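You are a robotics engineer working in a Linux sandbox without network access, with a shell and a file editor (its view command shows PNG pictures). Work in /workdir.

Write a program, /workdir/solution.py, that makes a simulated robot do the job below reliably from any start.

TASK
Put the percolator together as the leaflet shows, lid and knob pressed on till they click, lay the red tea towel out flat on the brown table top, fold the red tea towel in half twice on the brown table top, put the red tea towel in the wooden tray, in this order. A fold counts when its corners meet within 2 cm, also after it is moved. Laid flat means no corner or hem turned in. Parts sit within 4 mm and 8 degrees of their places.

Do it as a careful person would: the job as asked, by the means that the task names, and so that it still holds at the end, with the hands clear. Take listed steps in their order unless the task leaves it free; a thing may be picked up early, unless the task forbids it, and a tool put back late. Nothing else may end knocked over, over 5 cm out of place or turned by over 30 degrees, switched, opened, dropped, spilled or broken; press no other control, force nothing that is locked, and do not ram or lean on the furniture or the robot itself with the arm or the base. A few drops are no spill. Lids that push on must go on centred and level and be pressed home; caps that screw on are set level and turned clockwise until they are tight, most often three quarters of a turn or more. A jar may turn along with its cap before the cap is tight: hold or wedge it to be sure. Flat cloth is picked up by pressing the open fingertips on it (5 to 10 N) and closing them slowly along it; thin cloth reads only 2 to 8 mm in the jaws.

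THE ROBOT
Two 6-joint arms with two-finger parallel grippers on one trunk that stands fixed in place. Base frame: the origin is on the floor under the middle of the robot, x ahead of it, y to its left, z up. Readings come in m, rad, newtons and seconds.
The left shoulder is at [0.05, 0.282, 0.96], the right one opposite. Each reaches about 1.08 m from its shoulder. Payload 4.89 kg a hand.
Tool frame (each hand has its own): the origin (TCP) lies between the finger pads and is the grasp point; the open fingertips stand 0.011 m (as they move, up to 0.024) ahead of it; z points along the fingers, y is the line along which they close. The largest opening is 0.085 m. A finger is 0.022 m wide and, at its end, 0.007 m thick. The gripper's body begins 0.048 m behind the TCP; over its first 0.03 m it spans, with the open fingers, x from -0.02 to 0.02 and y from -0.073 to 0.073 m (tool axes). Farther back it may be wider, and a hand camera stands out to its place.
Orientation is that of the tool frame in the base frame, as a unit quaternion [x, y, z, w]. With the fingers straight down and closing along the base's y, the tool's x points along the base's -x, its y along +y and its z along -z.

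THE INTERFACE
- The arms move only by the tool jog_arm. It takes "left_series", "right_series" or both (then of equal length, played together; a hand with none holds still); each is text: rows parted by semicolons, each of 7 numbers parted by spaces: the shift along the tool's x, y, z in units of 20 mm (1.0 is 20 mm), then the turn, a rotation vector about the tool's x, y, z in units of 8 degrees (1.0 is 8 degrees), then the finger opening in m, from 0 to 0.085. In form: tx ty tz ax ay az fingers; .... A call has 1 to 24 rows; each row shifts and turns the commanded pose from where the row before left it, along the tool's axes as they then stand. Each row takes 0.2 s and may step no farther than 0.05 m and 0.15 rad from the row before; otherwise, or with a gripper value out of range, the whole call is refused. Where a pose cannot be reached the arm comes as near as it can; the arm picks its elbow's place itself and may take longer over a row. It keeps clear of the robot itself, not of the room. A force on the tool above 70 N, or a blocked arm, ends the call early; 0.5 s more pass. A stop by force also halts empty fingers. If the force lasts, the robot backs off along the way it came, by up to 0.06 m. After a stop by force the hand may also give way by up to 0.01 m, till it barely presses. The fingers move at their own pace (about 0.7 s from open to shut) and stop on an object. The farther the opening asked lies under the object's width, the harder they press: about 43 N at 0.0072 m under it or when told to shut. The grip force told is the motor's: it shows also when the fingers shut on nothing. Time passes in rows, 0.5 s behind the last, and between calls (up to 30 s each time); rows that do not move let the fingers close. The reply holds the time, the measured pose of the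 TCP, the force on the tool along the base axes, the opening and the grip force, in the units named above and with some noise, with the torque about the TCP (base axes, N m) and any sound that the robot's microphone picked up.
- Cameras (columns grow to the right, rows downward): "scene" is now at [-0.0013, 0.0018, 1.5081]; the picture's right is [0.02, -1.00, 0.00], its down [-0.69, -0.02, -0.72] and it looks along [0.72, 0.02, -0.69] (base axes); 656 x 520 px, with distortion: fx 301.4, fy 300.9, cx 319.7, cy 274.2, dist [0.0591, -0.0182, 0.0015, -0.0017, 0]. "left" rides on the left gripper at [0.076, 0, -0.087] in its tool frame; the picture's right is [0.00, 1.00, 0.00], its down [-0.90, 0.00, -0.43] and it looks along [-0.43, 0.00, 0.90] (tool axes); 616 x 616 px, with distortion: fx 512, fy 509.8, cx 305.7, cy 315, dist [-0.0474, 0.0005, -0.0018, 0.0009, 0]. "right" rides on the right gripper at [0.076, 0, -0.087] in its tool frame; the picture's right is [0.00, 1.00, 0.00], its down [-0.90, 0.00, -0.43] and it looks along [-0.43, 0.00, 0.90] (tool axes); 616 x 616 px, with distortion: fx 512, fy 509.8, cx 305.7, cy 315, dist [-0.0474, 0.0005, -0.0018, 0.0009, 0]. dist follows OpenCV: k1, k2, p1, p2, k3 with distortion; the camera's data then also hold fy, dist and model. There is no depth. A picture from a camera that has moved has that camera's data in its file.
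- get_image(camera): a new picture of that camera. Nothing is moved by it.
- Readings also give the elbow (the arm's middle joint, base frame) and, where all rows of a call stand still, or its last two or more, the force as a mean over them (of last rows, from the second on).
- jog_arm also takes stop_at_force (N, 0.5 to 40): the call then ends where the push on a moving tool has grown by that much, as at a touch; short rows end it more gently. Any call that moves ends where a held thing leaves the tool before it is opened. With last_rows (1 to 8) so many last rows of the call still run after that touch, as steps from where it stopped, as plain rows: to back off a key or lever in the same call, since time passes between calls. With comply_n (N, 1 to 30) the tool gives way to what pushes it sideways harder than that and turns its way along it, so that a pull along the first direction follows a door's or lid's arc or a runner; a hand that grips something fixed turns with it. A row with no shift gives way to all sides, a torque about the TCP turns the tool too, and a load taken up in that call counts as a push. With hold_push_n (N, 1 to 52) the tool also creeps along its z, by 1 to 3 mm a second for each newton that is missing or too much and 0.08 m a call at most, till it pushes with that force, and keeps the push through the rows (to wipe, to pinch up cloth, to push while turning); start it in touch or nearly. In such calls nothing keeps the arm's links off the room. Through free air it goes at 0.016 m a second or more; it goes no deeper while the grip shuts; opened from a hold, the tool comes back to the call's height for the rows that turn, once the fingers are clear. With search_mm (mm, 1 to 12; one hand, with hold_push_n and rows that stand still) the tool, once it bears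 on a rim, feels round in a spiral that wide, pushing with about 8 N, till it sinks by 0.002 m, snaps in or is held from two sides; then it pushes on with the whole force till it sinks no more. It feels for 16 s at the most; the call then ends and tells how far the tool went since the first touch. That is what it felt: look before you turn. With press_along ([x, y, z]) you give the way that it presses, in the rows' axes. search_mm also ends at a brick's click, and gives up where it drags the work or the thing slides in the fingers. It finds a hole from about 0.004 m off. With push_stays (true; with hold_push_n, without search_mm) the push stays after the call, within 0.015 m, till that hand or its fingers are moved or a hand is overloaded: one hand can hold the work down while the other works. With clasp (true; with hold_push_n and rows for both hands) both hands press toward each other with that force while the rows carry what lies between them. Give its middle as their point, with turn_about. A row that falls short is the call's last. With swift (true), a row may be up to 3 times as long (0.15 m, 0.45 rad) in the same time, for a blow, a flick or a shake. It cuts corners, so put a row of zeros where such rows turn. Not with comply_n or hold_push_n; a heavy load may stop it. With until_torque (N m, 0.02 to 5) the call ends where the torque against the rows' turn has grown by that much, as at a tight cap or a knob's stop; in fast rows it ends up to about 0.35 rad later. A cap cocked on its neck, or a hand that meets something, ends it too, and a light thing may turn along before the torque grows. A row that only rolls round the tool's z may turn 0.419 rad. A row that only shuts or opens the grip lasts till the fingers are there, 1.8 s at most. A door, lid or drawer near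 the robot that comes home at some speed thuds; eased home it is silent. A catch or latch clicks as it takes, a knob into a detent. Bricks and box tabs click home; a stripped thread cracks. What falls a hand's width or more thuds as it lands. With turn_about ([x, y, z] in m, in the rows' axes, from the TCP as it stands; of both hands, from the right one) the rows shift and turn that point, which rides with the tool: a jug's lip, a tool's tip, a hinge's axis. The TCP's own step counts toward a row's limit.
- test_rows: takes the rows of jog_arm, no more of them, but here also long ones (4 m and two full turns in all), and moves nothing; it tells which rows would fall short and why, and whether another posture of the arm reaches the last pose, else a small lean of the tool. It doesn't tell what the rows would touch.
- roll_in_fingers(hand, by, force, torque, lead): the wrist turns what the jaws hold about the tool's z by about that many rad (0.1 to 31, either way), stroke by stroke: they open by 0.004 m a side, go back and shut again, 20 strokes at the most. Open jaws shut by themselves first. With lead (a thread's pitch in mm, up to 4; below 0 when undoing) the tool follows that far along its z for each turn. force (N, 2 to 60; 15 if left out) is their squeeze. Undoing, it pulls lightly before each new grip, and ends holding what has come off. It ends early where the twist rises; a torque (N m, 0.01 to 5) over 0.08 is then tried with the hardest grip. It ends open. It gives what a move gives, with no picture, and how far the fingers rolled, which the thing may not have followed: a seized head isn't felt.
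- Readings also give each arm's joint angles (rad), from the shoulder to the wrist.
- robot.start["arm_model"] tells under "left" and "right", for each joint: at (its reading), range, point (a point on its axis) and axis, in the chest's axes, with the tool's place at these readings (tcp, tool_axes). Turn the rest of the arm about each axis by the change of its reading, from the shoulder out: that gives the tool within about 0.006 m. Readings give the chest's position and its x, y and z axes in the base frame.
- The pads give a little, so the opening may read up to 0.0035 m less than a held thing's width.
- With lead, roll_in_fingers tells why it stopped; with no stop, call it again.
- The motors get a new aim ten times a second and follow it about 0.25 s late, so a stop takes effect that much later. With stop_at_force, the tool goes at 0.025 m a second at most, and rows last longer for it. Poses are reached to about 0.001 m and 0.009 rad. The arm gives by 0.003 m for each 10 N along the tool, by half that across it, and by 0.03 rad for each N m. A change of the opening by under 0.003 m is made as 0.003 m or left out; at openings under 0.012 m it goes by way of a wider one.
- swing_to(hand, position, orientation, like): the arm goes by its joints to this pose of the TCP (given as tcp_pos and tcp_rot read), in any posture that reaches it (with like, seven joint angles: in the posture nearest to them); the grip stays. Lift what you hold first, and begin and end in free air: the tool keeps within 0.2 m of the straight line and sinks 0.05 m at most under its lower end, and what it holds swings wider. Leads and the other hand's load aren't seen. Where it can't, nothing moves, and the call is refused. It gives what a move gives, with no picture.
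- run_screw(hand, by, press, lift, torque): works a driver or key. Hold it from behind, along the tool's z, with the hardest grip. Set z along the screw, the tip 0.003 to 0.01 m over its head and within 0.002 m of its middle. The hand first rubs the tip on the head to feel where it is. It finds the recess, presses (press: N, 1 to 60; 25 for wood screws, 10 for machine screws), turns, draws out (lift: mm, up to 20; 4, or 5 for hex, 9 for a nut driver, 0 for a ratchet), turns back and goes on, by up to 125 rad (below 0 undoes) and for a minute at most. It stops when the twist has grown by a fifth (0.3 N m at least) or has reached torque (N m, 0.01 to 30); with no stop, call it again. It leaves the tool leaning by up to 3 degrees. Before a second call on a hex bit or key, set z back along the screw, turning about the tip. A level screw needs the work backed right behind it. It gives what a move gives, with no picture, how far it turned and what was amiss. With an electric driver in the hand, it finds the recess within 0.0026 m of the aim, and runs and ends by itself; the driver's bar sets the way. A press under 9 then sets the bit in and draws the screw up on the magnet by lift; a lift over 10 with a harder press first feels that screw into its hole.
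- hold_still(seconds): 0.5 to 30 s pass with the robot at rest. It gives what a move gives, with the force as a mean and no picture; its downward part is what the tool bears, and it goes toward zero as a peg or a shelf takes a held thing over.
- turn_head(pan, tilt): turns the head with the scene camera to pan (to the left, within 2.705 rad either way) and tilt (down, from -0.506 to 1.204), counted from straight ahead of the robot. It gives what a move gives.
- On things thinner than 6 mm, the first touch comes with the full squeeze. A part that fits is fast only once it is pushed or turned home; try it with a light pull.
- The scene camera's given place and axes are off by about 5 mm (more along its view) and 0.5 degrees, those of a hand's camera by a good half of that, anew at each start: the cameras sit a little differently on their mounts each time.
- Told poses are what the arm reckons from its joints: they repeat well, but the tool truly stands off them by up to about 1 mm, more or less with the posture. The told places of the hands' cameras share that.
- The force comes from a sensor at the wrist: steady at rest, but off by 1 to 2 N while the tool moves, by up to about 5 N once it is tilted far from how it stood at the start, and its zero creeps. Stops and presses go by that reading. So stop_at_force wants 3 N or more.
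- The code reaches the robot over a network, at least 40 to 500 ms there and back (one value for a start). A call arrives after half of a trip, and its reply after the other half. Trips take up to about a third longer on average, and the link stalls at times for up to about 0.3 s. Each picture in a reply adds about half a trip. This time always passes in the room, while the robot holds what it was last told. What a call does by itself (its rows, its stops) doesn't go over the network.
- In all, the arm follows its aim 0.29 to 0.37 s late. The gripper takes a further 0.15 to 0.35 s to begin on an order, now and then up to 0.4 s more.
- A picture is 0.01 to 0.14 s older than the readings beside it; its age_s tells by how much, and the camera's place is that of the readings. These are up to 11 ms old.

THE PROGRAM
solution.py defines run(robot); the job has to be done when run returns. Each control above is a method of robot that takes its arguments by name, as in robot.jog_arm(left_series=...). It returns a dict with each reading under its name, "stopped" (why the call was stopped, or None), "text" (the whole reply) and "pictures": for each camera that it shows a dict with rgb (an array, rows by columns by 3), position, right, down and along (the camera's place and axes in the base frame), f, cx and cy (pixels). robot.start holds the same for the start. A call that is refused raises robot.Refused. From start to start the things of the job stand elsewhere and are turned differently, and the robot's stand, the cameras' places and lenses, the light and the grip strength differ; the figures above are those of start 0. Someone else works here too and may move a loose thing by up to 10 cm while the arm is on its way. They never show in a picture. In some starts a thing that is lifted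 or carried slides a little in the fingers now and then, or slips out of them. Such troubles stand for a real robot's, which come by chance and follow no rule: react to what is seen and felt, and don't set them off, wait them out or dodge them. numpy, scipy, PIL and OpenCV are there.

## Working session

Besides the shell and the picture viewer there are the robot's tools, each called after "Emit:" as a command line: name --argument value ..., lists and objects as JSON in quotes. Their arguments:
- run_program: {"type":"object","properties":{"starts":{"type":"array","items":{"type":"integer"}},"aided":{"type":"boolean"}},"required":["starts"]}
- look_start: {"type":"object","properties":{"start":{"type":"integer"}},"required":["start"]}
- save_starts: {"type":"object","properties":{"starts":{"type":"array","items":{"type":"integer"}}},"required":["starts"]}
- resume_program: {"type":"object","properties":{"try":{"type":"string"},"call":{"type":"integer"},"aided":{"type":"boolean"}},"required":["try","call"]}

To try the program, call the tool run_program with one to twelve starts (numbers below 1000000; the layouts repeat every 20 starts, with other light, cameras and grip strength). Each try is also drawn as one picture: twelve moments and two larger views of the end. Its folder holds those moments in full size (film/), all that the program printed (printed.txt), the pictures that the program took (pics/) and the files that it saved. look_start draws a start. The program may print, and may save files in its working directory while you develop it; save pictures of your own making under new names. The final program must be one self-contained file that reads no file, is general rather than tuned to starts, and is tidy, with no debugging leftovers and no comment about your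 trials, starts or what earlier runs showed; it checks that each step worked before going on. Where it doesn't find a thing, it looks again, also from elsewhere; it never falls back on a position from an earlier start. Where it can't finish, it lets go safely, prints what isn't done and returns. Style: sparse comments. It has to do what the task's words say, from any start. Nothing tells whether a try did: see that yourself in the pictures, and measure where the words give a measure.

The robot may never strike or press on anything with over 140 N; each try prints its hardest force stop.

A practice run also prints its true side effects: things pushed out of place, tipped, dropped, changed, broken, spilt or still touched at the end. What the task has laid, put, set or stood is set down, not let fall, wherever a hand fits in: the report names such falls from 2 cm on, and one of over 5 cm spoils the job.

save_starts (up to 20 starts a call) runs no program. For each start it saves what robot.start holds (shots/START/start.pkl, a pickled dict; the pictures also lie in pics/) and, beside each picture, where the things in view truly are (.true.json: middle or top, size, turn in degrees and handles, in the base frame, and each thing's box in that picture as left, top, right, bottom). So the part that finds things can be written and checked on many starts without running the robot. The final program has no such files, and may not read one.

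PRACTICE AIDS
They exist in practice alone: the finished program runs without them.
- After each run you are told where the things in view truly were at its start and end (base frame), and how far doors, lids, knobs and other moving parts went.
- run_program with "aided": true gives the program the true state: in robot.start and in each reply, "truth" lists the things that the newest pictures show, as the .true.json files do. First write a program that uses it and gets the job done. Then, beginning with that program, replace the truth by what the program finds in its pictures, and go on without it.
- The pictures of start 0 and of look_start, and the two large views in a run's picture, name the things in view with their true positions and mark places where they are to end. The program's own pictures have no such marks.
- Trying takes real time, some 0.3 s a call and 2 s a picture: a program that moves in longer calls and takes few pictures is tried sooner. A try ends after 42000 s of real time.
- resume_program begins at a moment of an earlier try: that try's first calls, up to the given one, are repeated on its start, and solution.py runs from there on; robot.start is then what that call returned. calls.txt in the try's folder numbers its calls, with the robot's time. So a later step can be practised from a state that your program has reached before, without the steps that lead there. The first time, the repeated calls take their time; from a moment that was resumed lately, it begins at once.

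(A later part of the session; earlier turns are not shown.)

```bash
cd /workdir && wc -l src/*.py && cat src/h_job.py
```

```text
   96 src/a_geo.py
  131 src/b_eye.py
   94 src/c_parts.py
  135 src/d_rig.py
  308 src/e_pot.py
  263 src/f_cloth.py
  248 src/g_towel.py
  348 src/h_job.py
   24 src/z_run.py
 1647 total


# Spreading, folding and putting away the towel

AWAY, BACK, LEFT, RIGHT = X[:2], -X[:2], Y[:2], -Y[:2]
OVERHANG = 0.032


def sidelong(y, yaw, camera_side):
    """The pose with the shut fingertips one over the other at the table's edge."""
    R = tool(yaw, 72, -90 * camera_side)
    return at((FRONT - 0.004 - 0.011 * abs(toward(yaw)[1]), y), 0.004) - R[:, 2] * tip_ahead(0), R


class Towel(ClothHands):
    def __init__(self, rig, posts):
        super().__init__(rig, posts)
        self.hem_side, self.doubted, self.depth = {}, [], 0

    def at_corner(self, hand, tip, other):
        """A pinch across that hem of the corner which runs most nearly toward the other place."""
        for hem in sorted(tip.edges, key=lambda edge: edge @ (tip.at - other)):
            inward = left_of(hem) * np.sign(left_of(hem) @ (tip.edges[0] + tip.edges[1]))
            along = 0.02 + 0.04 / np.tan(np.radians(np.clip(tip.angle, 45, 90)))
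            pinch = self.aim(hand, tip.at + along * hem + (INSET + SPAN) * inward, SPAN / 2 * inward, (-hem, hem))
            if pinch:
                self.hem_side[hand] = np.sign(pinch.R[:2, 0] @ hem)
                return pinch

    def worth(self, tip):
        return tip.score - 0.5 * sum(norm(tip.at - place) < 0.06 for place in self.doubted)

    def take(self, pinches, sight):
        if not self.pinch(pinches, sight, 10):
            self.doubted += [p.spot - 2 * p.sweep for hand, p in pinches.items() if hand not in self.holders]
            self.let_go([hand for hand in pinches if len(pinches) == 2 or hand not in self.holders])
            raise Again("the pinch took nothing")

    def trail(self):
        """Hangs the towel from one hand and draws it down to that hand's side, so that the farthest corner trails."""
        hand = self.holders[0]
        lo, hi = self.room(0.85)
        first, last = (max(lo, -0.25), min(hi - 0.01, 0.2))[::hand.side]
        self.fly({})
        rise, top = (hand.leaning(at(xy, height), tool()) for xy, height in (((0.78, (hand.pos[1] + first) / 2), 0.34), ((0.76, first), 0.49)))
        self.carry({hand: [hand.leaning(hand.pos + UP * 0.06, hand.R), rise, top]})
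        self.rig.wait()
        SCENE("hung", [hand])
        self.carry({hand: [hand.leaning(at((0.765, first + 0.12 * (last - first)), 0.42), tool()),
                           (at((0.75, last - 0.04 * hand.side), 0.08), tool()), (at((0.745, last), 0.045),)]}, speed=0.15)
        self.centre, self.doubted = np.array([0.77, (first + last) / 2]), []

    def drag(self, sight):
        """Takes the heap where it lies thick and hangs it out."""
        depth = cv2.distanceTransform(sight.mask.astype(np.uint8), cv2.DIST_L2, 3)
        spots = on_plan(np.argwhere(depth > min(0.6 * depth.max(), 28))[::60, ::-1])
        for spot in sorted(spots, key=lambda p: 0.2 * sum(norm(p - q) < 0.04 for q in self.doubted) - norm(p - sight.centre)):
            for hand in sorted(self.hands, key=lambda h: -h.side * spot[1]):
                p = self.aim(hand, spot, np.zeros(2), [-toward(hand.bearing(spot))], 0.06)
                if p:
                    self.doubted.append(spot)
                    self.fly({hand: (on_tips(spot, p.R, 0.07, p.span), p.R, p.span)})
                    hand.feel(on_tips(spot, p.R, 0, p.span), force=6)
                    hand.grip(0)
                    SHOT("heap", [hand])
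                    if hand.width > HOLDS:
                        self.holders = [hand]
                        self.trail()
                    return self.let_go([hand])
        raise Trouble("the towel is out of reach")

    def hang_wide(self, x, way, run, height, lean):
        """Hangs the towel taut between the hands; gives the ends and the tools' axes for its lay, and its span."""
        lo, hi = self.room()
        middle, gap = min(max(0, lo + 0.2), hi - 0.2), min(norm(self.rig.left.pos - self.rig.right.pos) - 0.01, 0.32)
        upright = {hand: facing((0, -hand.side * self.hem_side[hand])) for hand in self.hands}
        self.hang({hand: np.array([x, middle + hand.side * gap / 2]) for hand in self.hands}, upright, way, run, height, lean)
        gap = self.stretch()
        self.centre = np.array([0.77, middle])
        return {hand: np.array([x, middle + hand.side * min(gap, 0.4) / 2]) for hand in self.hands}, upright, gap

    def lay_away(self):
        """Draws the towel up over the table's edge, so that its free corners come to lie flat and near."""
        left, right = self.hands
        ends, upright, gap = self.hang_wide(0.895, AWAY, 0.335, 0.29, 0)
        if gap < 0.25:
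            self.let_go(self.holders[:1])
            return self.trail()
        for hand, end in ends.items():
            R = trailing(upright[hand], AWAY, -20)
            while abs(end[1]) > 0.1 and clearance(on_tips(end, R, 0.02), R, 0.035, self.obstacles()) < 0.012:
                end[1] -= 0.005 * hand.side
        self.sweep(ends, upright, AWAY, [(0.325, 0.12, 10), (0.25, 0.055, 10), (0.045, 0.04, 0), (0, 0.02, -20)])
        mask, redness = cloth_mask(*plan_of(self.rig.scene()))
        covered = mask[on_plan_box((0.69, ends[right][1] + 0.01), (0.83, ends[left][1] - 0.01))].mean()
        upper = on_plan_box((0.75, ends[right][1] + 0.07), (0.88, ends[left][1] - 0.07))
        weave = weave_of(slope_of(redness)[upper][cv2.erode(mask.astype(np.uint8), disk(4))[upper] > 0])
        log("covered", round(covered, 2), np.round(weave, 2), TRUTH("red tea towel"))
        self.doubted = [end + AWAY * 0.02 for end in ends.values()]
        # Held by a diagonal, it lies double: the hand that stays is the one to which the upper layer's long hem runs.
        self.let_go(self.hands if gap < 0.395 and covered > 0.78 else [left if weave.imag < 0 else right], AWAY)

    def lay_flat(self):
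        ends, upright, _ = self.hang_wide(0.7, BACK, 0.24, 0.26, 30)
        self.sweep(ends, upright, BACK, [(0.22, 0.225, 30), (0.03, 0.045, 0), (0, 0.028, -20)])
        self.sweep(ends, upright, BACK, [(0, 0.004, -20)], 0.05)
        self.stroke_off(ends, upright, BACK)
        self.doubted = [end + BACK * 0.045 for end in ends.values()]

    def take_hem(self, sight):
        """Takes a towel that lies mostly open by the better of its long hems, and lays it anew; False if it can't."""
        tips = four_corners(sight)
        if not tips:
            return False
        near, far = tips[:2], tips[2:]
        if sight.mask.sum() * 1e-6 > 0.93 * LENGTH * WIDTH:
            self.doubted = []
        clean = min(map(self.worth, near)) > -0.15 and norm(near[0].at - near[1].at) > LENGTH - 0.045
        for pair in [near] if clean else sorted((near, far), key=lambda pair: -min(map(self.worth, pair))):
            pinches = {hand: self.at_corner(hand, tip, other.at) for hand, tip, other in zip(self.hands, pair, pair[::-1])}
            if all(pinches.values()):
                log("== hem", pair is near, clean, [(t.at, round(t.score, 2)) for t in tips])
                self.take(pinches, sight)
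                self.lay_flat() if clean else self.lay_away()
                return True
        return False

    def take_first(self, sight):
        for tip in sorted(sight.tips, key=self.worth, reverse=True):
            for hand in sorted(self.hands, key=lambda h: -h.side * tip.at[1]):
                pinch = self.worth(tip) > -0.1 and self.at_corner(hand, tip, tip.at - Y[:2] * hand.side)
                if pinch:
                    log("== first", tip.at)
                    self.take({hand: pinch}, sight)
                    self.trail()
                    return True
        return False

    def take_second(self, sight):
        """Takes a corner with the free hand, if it can the one at the other end of the long hem."""
        hand, held = self.free[0], self.holders[0].pos[:2]
        blunt = blunt_tip(sight, LEFT * hand.side + BACK * 1.6 * (held[0] > 0.82))
        tips = [tip for tip in sight.tips + [blunt] if (tip.at - held)[1] * hand.side > 0.2]
        farthest = norm(points_of(sight.mask) - held).max()

        def worth(tip):
            return self.worth(tip) + 0.4 * (0.28 < norm(tip.at - held) < farthest - 0.025) - 0.6 * (norm(tip.at - held) < 0.27)

        for tip in sorted(tips, key=worth, reverse=True):
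            pinch = worth(tip) > -0.6 and self.at_corner(hand, tip, held)
            if pinch:
                log("== second", tip.at, round(tip.score, 2), round(norm(tip.at - held), 3), round(farthest, 3))
                self.take({hand: pinch}, sight)
                self.lay_away()
                return True
        return False

    def recover(self):
        """Brings the towel down if a hand holds it in the air."""
        if len(self.holders) == 2:
            self.let_go(self.holders[:1])
        if self.holders and self.holders[0].pos[2] > TABLE + 0.07:
            self.trail()

    def spread(self):
        """Takes the towel by one corner after another till it lies flat; gives what shows of it then."""
        for _ in range(16):
            try:
                self.recover()
                sight = self.survey()
                if self.holders:
                    if not self.take_second(sight):
                        self.let_go(self.holders)
                elif lies_flat(sight):
                    return sight
                elif not (self.take_hem(sight) or self.take_first(sight)):
                    self.drag(sight)
            except Again as why:
                log("AGAIN", why)
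        raise Trouble("the towel does not lie flat")

    def pinch_up(self, pinches, sight):
        if not all(pinches.values()):
            raise Again("the towel is out of reach")
        for push in (7, 10, 10):
            if self.pinch({hand: p for hand, p in pinches.items() if hand not in self.holders}, sight, push):
                return
        raise Again("the pinch took nothing")

    def lane(self):
        """The y along which the towel is folded."""
        return min(-0.02, self.room(0.9)[1] - 0.17)

    def fold_across(self, sight):
        """Lifts the towel by the middles of its long hems and draws the hanging halves up over the table's edge."""
        near, far = midline(sight.mask)
        line, drop = unit(far - near), LENGTH / 2 - SPAN / 2
        self.pinch_up({hand: self.aim(hand, spot, np.zeros(2), [-line], leans=leans) for hand, spot, leans
                       in zip(self.hands, (near + 0.026 * line, far - 0.026 * line), ([25], [0, 10, 20, 25]))}, sight)
        ridge = np.array([FRONT + 0.025 + drop, self.lane()])
        ends = {hand: ridge + hand.side * LEFT * (norm(far - near) / 2 - 0.026) for hand in self.hands}
        upright = {hand: turn(UP, -90 - heading(line)) @ hand.R for hand in self.hands}
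        self.hang(ends, upright, AWAY, drop + 0.067, drop + 0.035, 15)
        self.sweep(ends, upright, AWAY, [(drop + 0.06, 0.08, 25), (drop - 0.02, 0.035, 25), (0.05, 0.018, 15), (0, 0.008, 10)], 0.1)
        self.let_go(self.hands, AWAY, 0.024)
        self.centre = ridge - AWAY * drop / 2

    def steer(self, sight, first, last, push=4):
        """Presses the open fingertips on the towel at one place and yaw, and leads it along to another."""
        hand, (start, yaw), (end, final) = self.rig.left, first, last
        shares = np.r_[[0] * 5, np.linspace(0, 1, 4 + int(max(norm(end - start) / 0.007, abs(final - yaw) / 4))), 1]
        poses = [(start + (end - start) * s, tool(yaw + (final - yaw) * s)) for s in shares]
        with suppress(Again):
            self.come_down({hand: Pinch(start, np.zeros(2), tool(yaw), 0.075, 0)}, sight)
            self.rig.play({hand: [(on_tips(xy, R, 0.007, 0.075), R, 0.075) for xy, R in poses]}, hold_push_n=push)
            SHOT("stroked", [hand])
            hand.shift(UP * 0.05, speed=0.08)
            self.centre = sight.centre + end - start
        return self.survey()

    def swivel(self, sight, way):
        """Turns the folded towel to the left or right till its longer sides point away from the robot."""
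        for _ in range(4):
            shape = oblong(sight.mask)
            angle = way * ((45 - way * heading(shape.along)) % 180 - 45)
            log("swivel?", angle)
            if abs(angle) < 12:
                return sight
            goal = np.array([FRONT + 0.03 + shape.length / 2, self.lane()])
            sight = self.steer(sight, (sight.centre, -angle / 2), (goal, angle / 2), 8)
        raise Again("the towel does not come round")

    def check_fold(self, sight, length, width):
        if not is_folded(sight, length, width):
            raise Again("the fold is not true")
        self.depth = norm(np.subtract(*midline(sight.mask)))
        return sight

    def tug(self, sight):
        """Draws the folded towel along till it lies square and stands out over the table's edge; gives what shows of it then."""
        for _ in range(4):
            near, far = midline(sight.mask)
            line = unit(far - near)
            edge, goal = far - self.depth * line, FRONT - OVERHANG
            log("edge?", edge, heading(line))
            if abs(edge[0] - goal) < 0.006 and abs(heading(line)) < 3 and abs(edge[1] - self.lane()) < 0.03:
                return sight
            ahead = max(0.052, FRONT + 0.02 - edge[0]) if goal < edge[0] else self.depth - 0.04
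            last = np.array([goal + ahead - 0.002 * (goal < edge[0]), self.lane()])
            sight = self.steer(sight, (edge + ahead * line, heading(line)), (last, 0))
        raise Again("the towel does not come along")

    def take_edge(self, places):
        """Takes all the layers by their faces where they stand out over the table's edge; the lower fingers rise along its front."""
        rows = {}
        for hand, (y, yaw, camera_side) in places.items():
            (pos, R), ahead = sidelong(y, yaw, camera_side), flat3(toward(yaw))
            rows[hand] = [(pos + 0.9 * ahead * (tip_ahead(0) - tip_ahead(w) + 0.15 * w) - UP * 0.07 * w, R, w) for w in np.linspace(OPEN, 0, 10)]
        self.fly({hand: (path[0][0] + [-0.05, 0, 0.06], *path[0][1:]) for hand, path in rows.items()})
        self.rig.glide({hand: [(path[0][0] - X * 0.05,)] for hand, path in rows.items()}, speed=0.1)
        self.rig.glide({hand: [path[0]] for hand, path in rows.items()}, speed=0.025, ease=0, stop_at_force=4)
        SHOT("round", rows)
        self.rig.play(rows)
        self.rig.play({hand: path[-1:] for hand, path in rows.items()})
        SHOT("gripped", rows)
        self.holders = list(rows)
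        if min(hand.width for hand in rows) < HOLDS:
            self.let_go(self.holders, width=0.02)
            raise Again("the edge was missed")

    def fold_over(self, sight):
        """Takes the doubled towel by its near corners, draws it closer, and turns them over onto the far ones."""
        near, far = midline(sight.mask)
        line, before = unit(far - near), far_edge(self.rig.scene())
        middle, half = span_at(sight.mask, near, line, 0.04)
        self.take_edge({hand: (middle[1] + hand.side * (half - 0.024), heading(line) - 22 * hand.side, hand.side) for hand in self.hands})
        pull = line * (FRONT + 0.032 + self.depth / 2 - far[0])
        self.lead({hand: [(hand.pos + [*pull, 0.014], turn(Y, 12) @ hand.R)] for hand in self.hands}, 0.08)
        self.rig.wait()
        change = far_edge(self.rig.scene()) - before
        log("drawn", pull, change, TRUTH("red tea towel"))
        if norm(change[:2] - pull) < 0.03 and abs(change[2]) < 8:
            pull, line = change[:2], toward(heading(line) + change[2])
        routes = {hand: [] for hand in self.hands}
        for hand in self.hands:
            tips = (hand.pos + hand.R[:, 2] * tip_ahead(0))[:2]
            radius = (far + pull - tips) @ line - self.depth / 2
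            for angle in range(15, 181, 15):
                (across, up), share = toward(angle), angle / 180
                R = turn(flat3(left_of(line)), 95 * toward(angle / 2)[1]) @ hand.R
                place = at(tips + line * (radius * (1 - across) - 0.023 * share ** 1.5), 0.014 + 0.62 * radius * up + 0.01 * share)
                routes[hand].append((place - R[:, 2] * tip_ahead(0), R))
        self.lead(routes, 0.08)
        SCENE("turned", self.hands)
        self.let_go(self.hands, line, 0.016)
        self.centre = np.array([FRONT + 0.1, middle[1]])

    def stow(self, sight):
        """Takes the folded towel where its four corners meet, and lays it in the tray along its diagonal."""
        hand, slant = self.rig.left, 33
        middle, half = span_at(sight.mask, midline(sight.mask)[0], AWAY, 0.02)
        self.take_edge({hand: (middle[1] + half - 0.026, -slant, -1)})
        way = toward(180 - slant)
        hanging = facing(left_of(way))
        self.carry({hand: [(hand.pos + [0.005, 0, 0.04],), (hand.pos + [0.07, -0.04, 0.17], trailing(hanging, way, 55)),
                           (hand.pos + [0.12, -0.06, 0.26], trailing(hanging, way, 35))]}, speed=0.1)
        SCENE("raised", [hand])
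        for _ in range(3):
            along = self.tray.along * np.sign(self.tray.along[0])
            way = toward(heading(along) + 180 - slant)
            ends, upright = {hand: self.tray.centre - 0.068 * along + 0.038 * left_of(along)}, {hand: facing(left_of(way))}
            self.hang(ends, upright, way, 0.19, 0.27, 35)
            if not self.tray_has_moved():
                break
        self.sweep(ends, upright, way, [(0.19, 0.22, 35), (0.11, 0.135, 35)], 0.08)
        SCENE("drawn", [hand])
        self.sweep(ends, upright, way, [(0.035, 0.05, 35), (0, 0.024, 35)], 0.08)
        self.let_go([hand], width=0.016)
        self.centre = self.tray.centre

    def is_stowed(self):
        sight = see_towel([self.find_tray()], 0.012)
        if sight is None:
            return False
        points = points_of(sight.mask) - self.tray.centre
        reach = np.abs(points @ np.array([self.tray.along, left_of(self.tray.along)]).T).max(0)
        log("stowed?", reach)
        return is_folded(sight, LENGTH / 2, WIDTH / 2) and (reach < np.array(TRAY) / 2).all()

    def put_down(self):
        self.recover()
        self.let_go(self.holders)

    def run(self):
        for _ in range(4):
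            try:
                self.put_down()
                self.find_tray()
                self.fold_across(self.spread())
                self.fold_over(self.tug(self.check_fold(self.swivel(self.survey(), -1), WIDTH, LENGTH / 2)))
                sight = self.tug(self.check_fold(self.swivel(self.survey(), 1), LENGTH / 2, WIDTH / 2))
                self.find_tray()
                self.stow(sight)
                if self.is_stowed():
                    return
            except Again as why:
                log("AGAIN (whole)", why)
        raise Trouble("the towel does not lie folded in the tray")
```

```bash
cd /workdir && cat src/g_towel.py
```

```text
# Handling cloth

SPAN, INSET, FLAP, HOLDS = 0.044, 0.013, 0.045, 0.001
# spot: where the jaws shut; sweep: how far they travel to it while they shut; R: the tool's axes; span: the opening before;
# rise: how much higher the inner finger stands than the outer one, which travels
Pinch = namedtuple("Pinch", "spot sweep R span rise")


    """The towel has to be looked at anew."""


def flat3(xy):
    return np.r_[xy[:2], 0.0]


def facing(camera_side, lean=0.0):
    """Fingers down with the camera toward this side, leaning by lean away from it."""
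    return tool(heading(-np.asarray(camera_side)), lean)


def on_tips(xy, R, height, width=0.0):
    """The TCP's place for the fingertips at this place and height over the table."""
    return at(xy - R[:2, 2] * tip_ahead(width), height + tip_drop(R, width))


def trailing(R, way, degrees):
    """The tool tipped so that its fingertips lag behind on this way."""
    return turn(flat3(left_of(way)), degrees) @ R


def shutting(pinch, share, height):
    """The tool's pose when this share of the pinch is made."""
    tilt = np.arcsin(np.clip(pinch.rise / (pinch.span * (1 - share) + 0.01), -0.35, 0.35))
    R = trailing(pinch.R, -pinch.sweep, np.degrees(tilt))
    return on_tips(pinch.spot - pinch.sweep * (1 - share), R, height, pinch.span * (1 - share)), R


class ClothHands:
    def __init__(self, rig, posts):
        self.rig, self.hands, self.posts = rig, (rig.left, rig.right), posts
        self.tray, self.tray_from_afar, self.centre, self.holders = None, None, np.array([0.88, 0.1]), []

    @property
    def free(self):
        return [hand for hand in self.hands if hand not in self.holders]

    def fly(self, goals):
        """Takes the free hands to their poses from above; one that has none gets out of the way."""
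        routes = {}
        for hand in self.free:
            pos, R, width = goals.get(hand) or (at((0.6, 0.45 * hand.side), 0.36), tool(), OPEN)
            height = 0.22 if min(pos[1], hand.pos[1]) < self.posts[0][1] + 0.2 else 0.12
            routes[hand] = [hand.leaning(at(hand.pos, max(hand.pos[2] - TABLE, height)), hand.R),
                            (*hand.leaning(at(pos, max(pos[2] - TABLE, height)), R), width), (pos, R)]
        if routes and not self.rig.glide(routes):
            for hand in self.free:
                hand.move((hand.pos + [-0.02, 0.08 * hand.side, 0.05],), hand.leaning(at((0.62, 0.4 * hand.side), 0.3), tool()))
            raise Again("the way was blocked")

    def overlook(self, centre):
        x = np.clip(centre[0] - 0.075, 0.66, 0.72)
        R = tool(0, np.clip(np.degrees(np.arctan((centre[0] - 0.075 - x) / 0.47)), 0, 25))
        y = np.clip(centre[1], -0.15, 0.25)
        self.fly({hand: (*hand.leaning(at((x, y + 0.13 * hand.side), 0.38), R), OPEN) for hand in self.free})
        return [hand.look() for hand in self.free]

    def survey(self):
        for retry in (self.centre, (0.78, 0.0), (0.95, 0.1), (0.85, 0.35), (0.8, -0.2)):
            sight = see_towel(self.overlook(retry))
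            if sight and not sight.whole and not self.holders:
                sight = see_towel(self.overlook(sight.centre))
            if sight:
                self.centre = sight.centre
                log("sight", sight.whole, sight.centre, [(t.at.round(3).tolist(), round(t.angle), round(t.score, 2)) for t in sight.tips], TRUTH("red tea towel"))
                return sight
        raise Trouble("the towel was not found")

    def find_tray(self):
        """Notes where the tray stands; gives the view of it."""
        self.tray_from_afar = guess = see_tray(self.rig.scene())
        for x, y in ([guess.centre] if guess else []) + [(0.87, 0.42), (0.87, 0.62), (0.87, 0.25)]:
            self.fly({self.rig.left: (at((min(x - 0.1, 0.76), y), 0.36), tool(0, 8), OPEN)})
            view = self.rig.left.look()
            self.tray = see_tray(view)
            if self.tray:
                return view
        raise Trouble("the tray was not found")

    def tray_has_moved(self):
        """Follows the tray with the head's camera, which tells a change of place better than the place itself."""
        was, now = self.tray_from_afar or self.tray, see_tray(self.rig.scene())
        if now is None or min(norm(now.centre - was.centre), norm(now.centre - self.tray.centre)) < (0.015 if self.tray_from_afar else 0.045):
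            return False
        error = self.tray.centre - was.centre
        self.tray, self.tray_from_afar = now._replace(centre=now.centre + error * (norm(error) < 0.045)), now
        return True

    def rim(self):
        corners = corners_of(self.tray)
        return np.vstack([np.linspace(a, b, 30) for a, b in zip(corners, np.roll(corners, 1, 0))])

    def room(self, depth=1.0):
        """The span of y in which the hands are clear of the percolator and of the tray, up to this x."""
        rim = self.rim()
        return self.posts[0][1] + 0.16, min(rim[rim[:, 0] < depth, 1].min(initial=1) - 0.03, 0.3)

    def obstacles(self):
        return self.posts + [(*p, 0.002, 0.03) for p in self.rim()]

    def fits(self, hand, pinch):
        posts = self.obstacles() + [(*pinch.spot, 5, -0.006)]
        first, last = shutting(pinch, 0, 0), shutting(pinch, 1, 0)
        return (min(pinch.spot[0], (pinch.spot - 2 * pinch.sweep)[0]) > FRONT + 0.016
                and min(clearance(*first, pinch.span, posts), clearance(*last, 0, posts)) > 0.003
                and hand.reaches((first[0] + UP * 0.1, first[1]), first, last))

    def aim(self, hand, spot, sweep, sides, span=SPAN, leans=(0, 10, -10, 20, -20, 30, -30)):
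        """A pinch there that the hand can make, with its camera toward one of these sides."""
        options = (Pinch(spot, sweep, facing(side, lean), span, 0) for lean in leans for side in sides)
        return next((pinch for pinch in options if self.fits(hand, pinch)), None)

    def level(self, pinches):
        """Rocks the open jaws on the cloth, to feel how much higher it lies under the inner finger."""
        def rock(rises):
            rows = {}
            for hand, p in pinches.items():
                pos, R = shutting(p._replace(rise=rises[hand]), 0, 0)
                spin = Rot.from_matrix(hand.R.T @ R).as_rotvec()
                rows[hand] = [(hand.pos + flat3(pos - hand.pos) * s, hand.R @ Rot.from_rotvec(spin * s).as_matrix(), p.span)
                              for s in np.minimum(np.arange(1, 10) / 3, 1)]
            self.rig.play(rows, hold_push_n=7)
            return {hand: hand.pos[2] + 0.0001 * hand.force[2] - tip_drop(hand.R, p.span) for hand, p in pinches.items()}

        outer, inner = rock(dict.fromkeys(pinches, 0.006)), rock(dict.fromkeys(pinches, -0.005))
        rises = {}
        for hand, p in pinches.items():
            rise = np.clip(inner[hand] - outer[hand], -0.005, 0.006)
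            rises[hand] = next((r for r in (rise, rise / 2, rise / 4) if hand.reaches(shutting(p._replace(rise=r), 1, 0.02))), 0)
        log("level", [round(r * 1000, 1) for r in rises.values()], [round((z - TABLE) * 1000, 1) for z in outer.values()])
        rock(rises)
        return {hand: p._replace(rise=rises[hand]) for hand, p in pinches.items()}

    def shut(self, pinches, push, start):
        """Presses the fingertips on the cloth and shuts them along it; the fingers follow their orders two rows after the arm."""
        rows = {}
        for hand, p in pinches.items():
            first = np.clip(1 - hand.width / p.span, 0, 1)
            shares = np.r_[[first] * start, np.linspace(first, 1, 10)[1:], 1, 1, 1]
            lift = UP * (hand.pos - shutting(p, first, -0.002 * first)[0])[2]
            poses = [shutting(p, made, -0.002 * made) for made in shares]
            rows[hand] = [(pos + lift, R, p.span * (1 - asked)) for (pos, R), asked in zip(poses, shares[2:])]
        return self.rig.play(rows, hold_push_n=push)

    def come_down(self, pinches, sight):
        """Brings the open fingertips down to the cloth, if it still lies as it was seen."""
        self.fly({hand: (*shutting(p, 0, 0.07), p.span) for hand, p in pinches.items()})
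        if any(has_moved(sight, hand.look(), p.spot) for hand, p in pinches.items()):
            raise Again("the towel was moved")
        self.rig.glide({hand: [shutting(p, 0, 0.007)] for hand, p in pinches.items()}, speed=0.07)

    def pinch(self, pinches, sight, push=7):
        """Pinches the cloth up; True if each of these hands holds it."""
        self.come_down(pinches, sight)
        SHOT("over", pinches)
        if any(p.sweep.any() for p in pinches.values()):
            pinches = self.level(pinches)
        for start in (8, 4, 4):
            if self.shut(pinches, push, start):
                break
        SHOT("shut", pinches)
        self.rig.glide({hand: [(hand.pos + UP * (0.006 + 0.0005 * push), None, 0)] for hand in pinches}, speed=0.05)
        SHOT("lifted", pinches)
        self.holders += [hand for hand in pinches if hand.width > HOLDS]
        return all(hand in self.holders for hand in pinches)

    def carry(self, routes, **options):
        """Moves the hands that hold the towel, and makes sure that they still do."""
        arrived = self.rig.glide(routes, **options)
        held = [hand for hand in self.holders if hand.width > HOLDS]
        if held != self.holders:
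            self.holders = held
            raise Again("the towel slipped")
        return arrived

    def lead(self, routes, speed):
        if not self.carry(routes, speed=speed):
            raise Again("the way was blocked")

    def hang(self, ends, upright, way, run, height, lean):
        """Lifts the towel and wheels it round to where a lay along this way begins."""
        axes = {hand: trailing(upright[hand], way, lean) for hand in ends}
        first, last = np.array([hand.pos for hand in ends]), np.array([on_tips(end - way * run, axes[hand], height) for hand, end in ends.items()])
        before, after = first - first.mean(0), last - last.mean(0)
        spin = (heading(after[0]) - heading(before[0]) + 180) % 360 - 180
        routes = {hand: [hand.leaning(hand.pos + UP * 0.04, hand.R)] for hand in ends}
        for s, risen in ((0.2, 0.6), (0.45, 1), (0.7, 1), (1, 1)):
            places = (1 - s) * (first.mean(0) + before @ turn(UP, spin * s).T) + s * (last.mean(0) + after @ turn(UP, spin * (s - 1)).T)
            places[:, 2] = first[:, 2] + (last - first)[:, 2] * risen
            for i, hand in enumerate(ends):
                R = axes_of((1 - s) * hand.angles(first[i], hand.R) + s * hand.angles(last[i], axes[hand]))
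                routes[hand].append(hand.leaning(places[i], R))
        self.lead(routes, 0.15)
        self.rig.wait()
        SCENE("hung", ends)

    def stretch(self):
        """Draws the hands apart till the cloth is taut; gives their distance."""
        left, right = self.hands
        spare = (0.45 - norm(left.pos - right.pos)) / 2
        self.carry({hand: [(hand.pos + Y * hand.side * spare,)] for hand in self.hands}, speed=0.01, ease=0, stop_at_force=4)
        log("taut", norm(left.pos - right.pos), left.force, right.force)
        return norm(left.pos - right.pos)

    def sweep(self, ends, upright, way, steps, speed=0.12):
        """Leads the hands along the way to their ends; a step is (distance before the end, height, lean)."""
        def pose(hand, back, height, lean):
            R = trailing(upright[hand], way, lean)
            return on_tips(ends[hand] - way * back, R, height), R

        self.lead({hand: [pose(hand, *step) for step in steps] for hand in ends}, speed)

    def let_go(self, hands, side=None, width=0.035):
        """Opens the jaws, toward this side alone if one is given, and draws the hands back."""
        if hands:
            SHOT("down", hands)
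            aside = {hand: 0 * UP if side is None else hand.R[:, 1] * np.sign(hand.R[:2, 1] @ side) * width / 2 for hand in hands}
            self.rig.play({hand: [(hand.pos + aside[hand] * s, hand.R, width * s) for s in (0.25, 0.5, 0.75, 1, 1, 1)] for hand in hands})
            self.holders = [hand for hand in self.holders if hand not in hands]
            SHOT("opened", hands)
            self.rig.glide({hand: [(hand.pos - 0.055 * hand.R[:, 2],)] for hand in hands}, speed=0.07)

    def stroke_off(self, ends, upright, way):
        """Lets go of a hem with the outer fingers pressed on it, and strokes it out along the way."""
        steps = [(0, -20, 0)] * 3 + [(0.001 * i, lean, 0) for i, lean in enumerate((-13, -6, 0, 6, 12), 1)]
        steps += [(0.005 + FLAP * s, 12, SPAN * min(1, 2 * s)) for s in np.linspace(0, 1, 13)[1:]]
        rows = {hand: [] for hand in ends}
        for hand, end in ends.items():
            for on, lean, width in steps:
                R = trailing(upright[hand], way, lean)
                rows[hand].append((on_tips(end + way * (on - width / 2) + Y[:2] * hand.side * 0.06 * on, R, 0.004, width), R, width))
        SHOT("down", ends)
        self.holders = []
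        self.rig.play(rows, hold_push_n=4)
        SHOT("smoothed", ends)
        self.rig.glide({hand: [(hand.pos + UP * 0.04,)] for hand in ends}, speed=0.06)
```

```bash
cd /workdir && cat src/f_cloth.py
```

```text
# Seeing the towel and the tray

PLAN_AT, PLAN_SIZE = np.array([FRONT + 0.008, -0.55]), (600, 1350)
TRAY, LENGTH, WIDTH = (0.286, 0.216), 0.417, 0.277
Tip = namedtuple("Tip", "at edges angle score")
Sight = namedtuple("Sight", "mask seen whole centre tips views")
Oblong = namedtuple("Oblong", "centre along length width")


def on_plan(pixels):
    return np.asarray(pixels, float)[..., ::-1] * 0.001 + PLAN_AT


def on_plan_box(lo, hi):
    return tuple(slice(*np.clip((np.array([a, b]) - origin) * 1000, 0, None).astype(int)) for a, b, origin in zip(lo, hi, PLAN_AT))


def plan_of(view, height=0.0):
    """The picture as seen from straight above, a pixel to the millimetre, and where it shows anything."""
    rows, columns = np.mgrid[0:PLAN_SIZE[0]:5, 0:PLAN_SIZE[1]:5] + 2
    uv = view.project(np.dstack([on_plan(np.dstack([columns, rows])), np.full(rows.shape, TABLE + height)]))
    uv = cv2.resize(uv.astype(np.float32), PLAN_SIZE[::-1])
    return cv2.remap(view.rgb, uv, None, cv2.INTER_LINEAR), cv2.remap(view.mask, uv, None, cv2.INTER_NEAREST) > 0


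def disk(radius):
    return cv2.getStructuringElement(cv2.MORPH_ELLIPSE, (2 * radius + 1, 2 * radius + 1))


def opened(mask, radius):
    return cv2.morphologyEx(mask.astype(np.uint8), cv2.MORPH_OPEN, disk(radius))


def contour(mask):
    return max(cv2.findContours(mask.astype(np.uint8), cv2.RETR_EXTERNAL, cv2.CHAIN_APPROX_NONE)[0], key=cv2.contourArea)


def filled(mask):
    return cv2.drawContours(np.zeros(mask.shape, np.uint8), [contour(mask)], 0, 1, -1) > 0


def against_wood(rgb, seen):
    """Redness, yellowness and lightness over those of the table top, and where that shows."""
    layers = np.array(chroma(rgb))
    wood = seen & (layers[1] - 0.3 * layers[0] > np.percentile((layers[1] - 0.3 * layers[0])[seen], 50))
    for _ in range(3):
        red, yellow, light = layers - np.median(layers[:, wood][:, ::7], 1)[:, None, None]
        wood = seen & (np.abs(yellow - 0.3 * red) < 0.12) & (np.abs(red) < 0.17)
    return red, yellow, light, wood


def cloth_mask(rgb, seen):
    """The towel's red checks, and the pale stripes and hems beside them."""
    red, yellow, light, wood = against_wood(rgb, seen)
    hue = yellow - 0.3 * red
    checks = opened(seen & (red > 0.2) & (hue < -0.15) & (light > -0.6), 2)
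    if checks.sum() < 600:
        return np.zeros_like(seen), red
    near = cv2.distanceTransform(1 - checks, cv2.DIST_L2, 3) < 28
    weight = np.where(near, 0.05, 1).astype(np.float32) * wood

    def spread(image):
        return cv2.resize(cv2.GaussianBlur(cv2.resize(image, None, fx=0.125, fy=0.125, interpolation=cv2.INTER_AREA), (0, 0), 4), PLAN_SIZE[::-1])

    cut = 0.55 * np.median(hue[checks > 0]) + 0.45 * spread(hue * weight) / (spread(weight) + 1e-6)
    mask = opened(seen & near & (hue < cut) & (red > -0.62) & ((light > -0.25) | (red > -0.1)), 1)
    count, labels = cv2.connectedComponents(cv2.morphologyEx(mask, cv2.MORPH_CLOSE, disk(2)))
    votes = np.bincount(labels[checks > 0], minlength=count)[1:]
    return (filled(labels == votes.argmax() + 1) if count > 1 else np.zeros_like(seen)), red


def outline(mask):
    """Points a millimetre apart round the mask, in pixels."""
    c = ndi.gaussian_filter1d(contour(mask)[:, 0].astype(float), 1.2, axis=0, mode="wrap")
    c = np.vstack([c, c[:1]])
    t = np.r_[0, np.cumsum(norm(np.diff(c, axis=0)))]
    return np.stack([np.interp(np.arange(0, t[-1]), t, c[:, i]) for i in (0, 1)], 1)


def slope_of(image):
    return cv2.Sobel(image, cv2.CV_32F, 1, 0, ksize=5) + 1j * cv2.Sobel(image, cv2.CV_32F, 0, 1, ksize=5)


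def weave_of(slopes):
    """The checks' direction as a complex number with four times its angle; the longer, the clearer it is."""
    return (np.abs(slopes) ** 2 * np.exp(4j * np.angle(slopes))).sum() / ((np.abs(slopes) ** 2).sum() + 1e-9)


def find_tips(mask, seen, redness):
    """The outline's sharp points, scored by how much they look like a corner of the weave."""
    c = outline(mask)
    before, after = unit(c - np.roll(c, 12, 0)), unit(np.roll(c, -12, 0) - c)
    bend = np.degrees(np.arctan2(np.sign(cross(c, np.roll(c, -1, 0)).sum()) * cross(before, after), (before * after).sum(1)))
    slope = slope_of(redness)
    inner = np.argwhere(cv2.erode(mask.astype(np.uint8), disk(4)))
    room = cv2.distanceTransform(seen.astype(np.uint8), cv2.DIST_L2, 3)
    tips = []
    for i in np.flatnonzero((bend > 40) & (bend == ndi.maximum_filter1d(bend, 21, mode="wrap"))):
        sides = [c[(i + way * np.arange(5, 30)) % len(c)] for way in (1, -1)]
        middles = [side.mean(0) for side in sides]
        fits = [np.linalg.svd(side - middle, full_matrices=False) for side, middle in zip(sides, middles)]
        edges = [vt[0] * np.sign(vt[0] @ (middle - c[i])) for (_, _, vt), middle in zip(fits, middles)]
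        angle = np.degrees(np.arccos(np.clip(edges[0] @ edges[1], -1, 1)))
        if not 15 < angle < 140 or room[int(c[i, 1]), int(c[i, 0])] < 8:
            continue
        point = middles[0] + edges[0] * cross(middles[1] - middles[0], edges[1]) / cross(*edges)
        blunt, wavy = norm(point - c[i]), max(s[1] for _, s, _ in fits) / 5
        weave = weave_of(slope[tuple(inner[norm(inner - c[i, ::-1]) < 48].T)])
        square = min((weave * np.exp(-4j * np.arctan2(e[1], e[0]))).real for e in edges)
        score = square - abs(angle - 90) / 40 - max(0, wavy - 0.3) / 2 - max(0, blunt - 2.5) / 8
        tips.append(Tip(on_plan(point if blunt < 6 else c[i]), [e[::-1] for e in edges], angle, score))
    return sorted(tips, key=lambda tip: -tip.score)


def points_of(mask):
    return on_plan(np.argwhere(mask)[:, ::-1])


def blunt_tip(sight, way):
    """The towel's farthest point along this way, taken for a poor corner."""
    points = points_of(sight.mask)
    reach = points @ unit(way)
    return Tip(points[reach > reach.max() - 0.002].mean(0), list(toward(heading(way) + np.array([135, 225]))), 90, -0.5)


def see_towel(views, height=0.0):
    """What these views together show of the towel, or None."""
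    mask, seen, redness = np.ones(PLAN_SIZE, bool), np.zeros(PLAN_SIZE, bool), np.zeros(PLAN_SIZE, np.float32)
    for view in views:
        rgb, shown = plan_of(view, height)
        cloth, red = cloth_mask(rgb, shown)
        mask &= cloth | ~shown
        seen |= shown
        redness[shown] = red[shown]
    mask = opened(mask & seen, 1)
    if mask.sum() < 1000:
        return None
    mask = filled(mask)
    whole = not (cv2.dilate(mask.astype(np.uint8), disk(3)) & ~seen).any()
    seen[0] = False
    return Sight(mask, seen, whole, on_plan(np.argwhere(mask).mean(0)[::-1]), find_tips(mask, seen, redness), views)


def oblong(mask):
    a, b, c, _ = on_plan(cv2.boxPoints(cv2.minAreaRect(contour(mask))))
    long, short = sorted((b - a, c - b), key=norm, reverse=True)
    return Oblong((a + c) / 2, unit(long), norm(long), norm(short))


def corners_of(shape, margin=0.0):
    along, across = shape.along * (shape.length / 2 + margin), left_of(shape.along) * (shape.width / 2 + margin)
    return shape.centre + np.array([along + across, along - across, -along - across, across - along])


def has_moved(sight, view, spot):
    """Whether the towel's outline round this spot is no longer where it was seen."""
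    rgb, shown = plan_of(view)
    near = on_plan_box(spot - 0.07, spot + 0.07)
    red, yellow, _ = chroma(rgb[near])
    was, both = sight.mask[near].astype(np.uint8), (shown & sight.seen)[near]
    hue = cv2.blur(yellow - 0.3 * red, (5, 5))
    inside, outside = hue[both & (cv2.erode(was, disk(12)) > 0)], hue[both & (cv2.dilate(was, disk(12)) == 0)]
    if min(len(inside), len(outside)) < 300:
        return False
    cut = (np.percentile(inside, 30) + np.percentile(outside, 70)) / 2
    wrong = max((inside > cut).mean(), (outside < cut).mean())
    log("moved?", round(wrong, 2), round(np.median(inside), 2), round(np.median(outside), 2), len(inside), len(outside))
    return wrong > 0.4


def midline(mask):
    """The near and the far end of the line that halves the towel, square to the two sides that it crosses."""
    shape = oblong(mask)
    along = max((shape.along, -shape.along, left_of(shape.along), -left_of(shape.along)), key=lambda v: v[0])
    points = points_of(mask)
    centre = points.mean(0)
    u, v = (points - centre) @ along, (points - centre) @ left_of(along)
    inner, middle = np.abs(v) < v.max() - 0.02, u[np.abs(v) < 0.025]
    along = unit(along - np.polyfit(v[inner], u[inner], 1)[0] * left_of(along))
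    return [centre + along * (middle.mean() + side * len(middle) * 1e-6 / 0.05 / 2) for side in (-1, 1)]


def span_at(mask, point, line, ahead):
    """The middle and the half of the towel's span across this line at the point, as measured a little ahead of it."""
    points = points_of(mask) - point
    across = points[np.abs(points @ line - ahead) < 0.01] @ left_of(line)
    return point + left_of(line) * across.mean(), len(across) * 1e-6 / 0.02 / 2


def four_corners(sight):
    """The tips at the near left, near right, far left and far right of a towel that lies mostly open from left to right, or None."""
    shape = oblong(sight.mask)
    if sight.mask.sum() * 1e-6 < 0.6 * LENGTH * WIDTH or shape.length < 0.33 or abs(shape.along[1]) < 0.8:
        return None
    left = shape.along * np.sign(shape.along[1])
    blunt = [blunt_tip(sight, side * left + near * left_of(left)) for near in (1, -1) for side in (1, -1)]
    return [max([b] + [tip for tip in sight.tips if norm(tip.at - b.at) < 0.03], key=lambda tip: tip.score) for b in blunt]


def lies_flat(sight):
    """Whether the towel shows at its full size, square, and with four clean corners."""
    tips = sight.whole and four_corners(sight)
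    if not tips:
        return False
    a, b, c, d = (tip.at for tip in tips)
    shown = sight.mask.sum() * 1e-6 / LENGTH / WIDTH
    log("flat?", round(shown, 3), norm([a - b, c - d, a - c, b - d, a - d, b - c]), [(round(t.angle), round(t.score, 2)) for t in tips], TRUTH("red tea towel"))
    return (shown > 0.94 and norm([a - b, c - d]).min() > LENGTH - 0.014 and norm([a - c, b - d]).min() > WIDTH - 0.014
            and abs(norm(a - d) - norm(b - c)) < 0.02 and all(tip.score > -0.45 and abs(tip.angle - 90) < 20 for tip in tips))


def is_folded(sight, length, width):
    """Whether the outline is a clean oblong of the size that the fold should leave."""
    shape = oblong(sight.mask)
    extra = np.array([shape.length - length, shape.width - width])
    fill = sight.mask.sum() * 1e-6 / shape.length / shape.width
    log("folded?", extra * 1000, round(fill, 3), SPANS(sight), TRUTH("red tea towel"), MEET())
    return sight.whole and -0.022 < extra.min() and extra.max() < 0.018 and fill > 0.87


def see_tray(view):
    """The place where a tray's outline best covers the pale wood in the picture, or None."""
    rgb, seen = plan_of(view, 0.02)
    red, yellow, light, _ = against_wood(rgb, seen)
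    pale = np.clip((light - 0.2) * 8, -1, 1) * seen
    pale = cv2.resize(np.where((yellow - 0.3 * red > -0.14) & (red < 0.05), pale, np.minimum(pale, 0)).astype(np.float32),
                      None, fx=1 / 3, fy=1 / 3, interpolation=cv2.INTER_AREA)
    offsets = (np.dstack(np.mgrid[-70:71, -70:71])) * 0.003
    best, tray = 0.3, None
    for along in toward(np.arange(-90, 90, 3)):
        outside = np.maximum(np.abs(offsets @ along) - TRAY[0] / 2, np.abs(offsets @ left_of(along)) - TRAY[1] / 2)
        rim = np.where(np.abs(outside) < 0.025, -np.sign(outside), 0.2 * (outside < 0)).astype(np.float32)
        score = cv2.filter2D(pale, -1, rim / np.abs(rim).sum(), borderType=cv2.BORDER_CONSTANT)
        _, top, _, pixel = cv2.minMaxLoc(score)
        if top > best:
            best, tray = top, Oblong(on_plan(np.array(pixel) * 3 + 1), along, *TRAY)
    if tray is None:
        return None

    def moved(by):
        return Oblong(tray.centre + by[:2], toward(heading(tray.along) + np.degrees(by[2])), *TRAY)

    def rim_edges(by):
        corners = corners_of(moved(by))
        points = np.vstack([np.linspace(a, b, 24)[2:-2] for a, b in zip(corners, np.roll(corners, 1, 0))])
        tangents = np.repeat(unit(np.roll(corners, 1, 0) - corners), 20, 0)
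        return np.c_[points, np.full(80, TABLE + 0.034)], np.c_[tangents, np.zeros(80)], np.ones(80)

    by, share = fit_edges(view, rim_edges, np.zeros(3), [0.02, 0.02, 0.05], (18, 10, 5, 3))
    log("tray", tray.centre, best, moved(by), share)
    return moved(by) if share > 0.4 else tray


def far_edge(view):
    """The middle (x, y) and the heading of the towel's far edge; zeros if it doesn't show."""
    mask, _ = cloth_mask(*plan_of(view))
    columns = np.flatnonzero(mask.sum(0) > 0.6 * mask.sum(0).max())[12:-12]
    if len(columns) < 100:
        return np.zeros(3)
    x, y = on_plan(np.c_[columns, len(mask) - mask[::-1, columns].argmax(0)]).T
    return np.array([x.mean(), y.mean(), -np.degrees(np.polyfit(y, x, 1)[0])])
```

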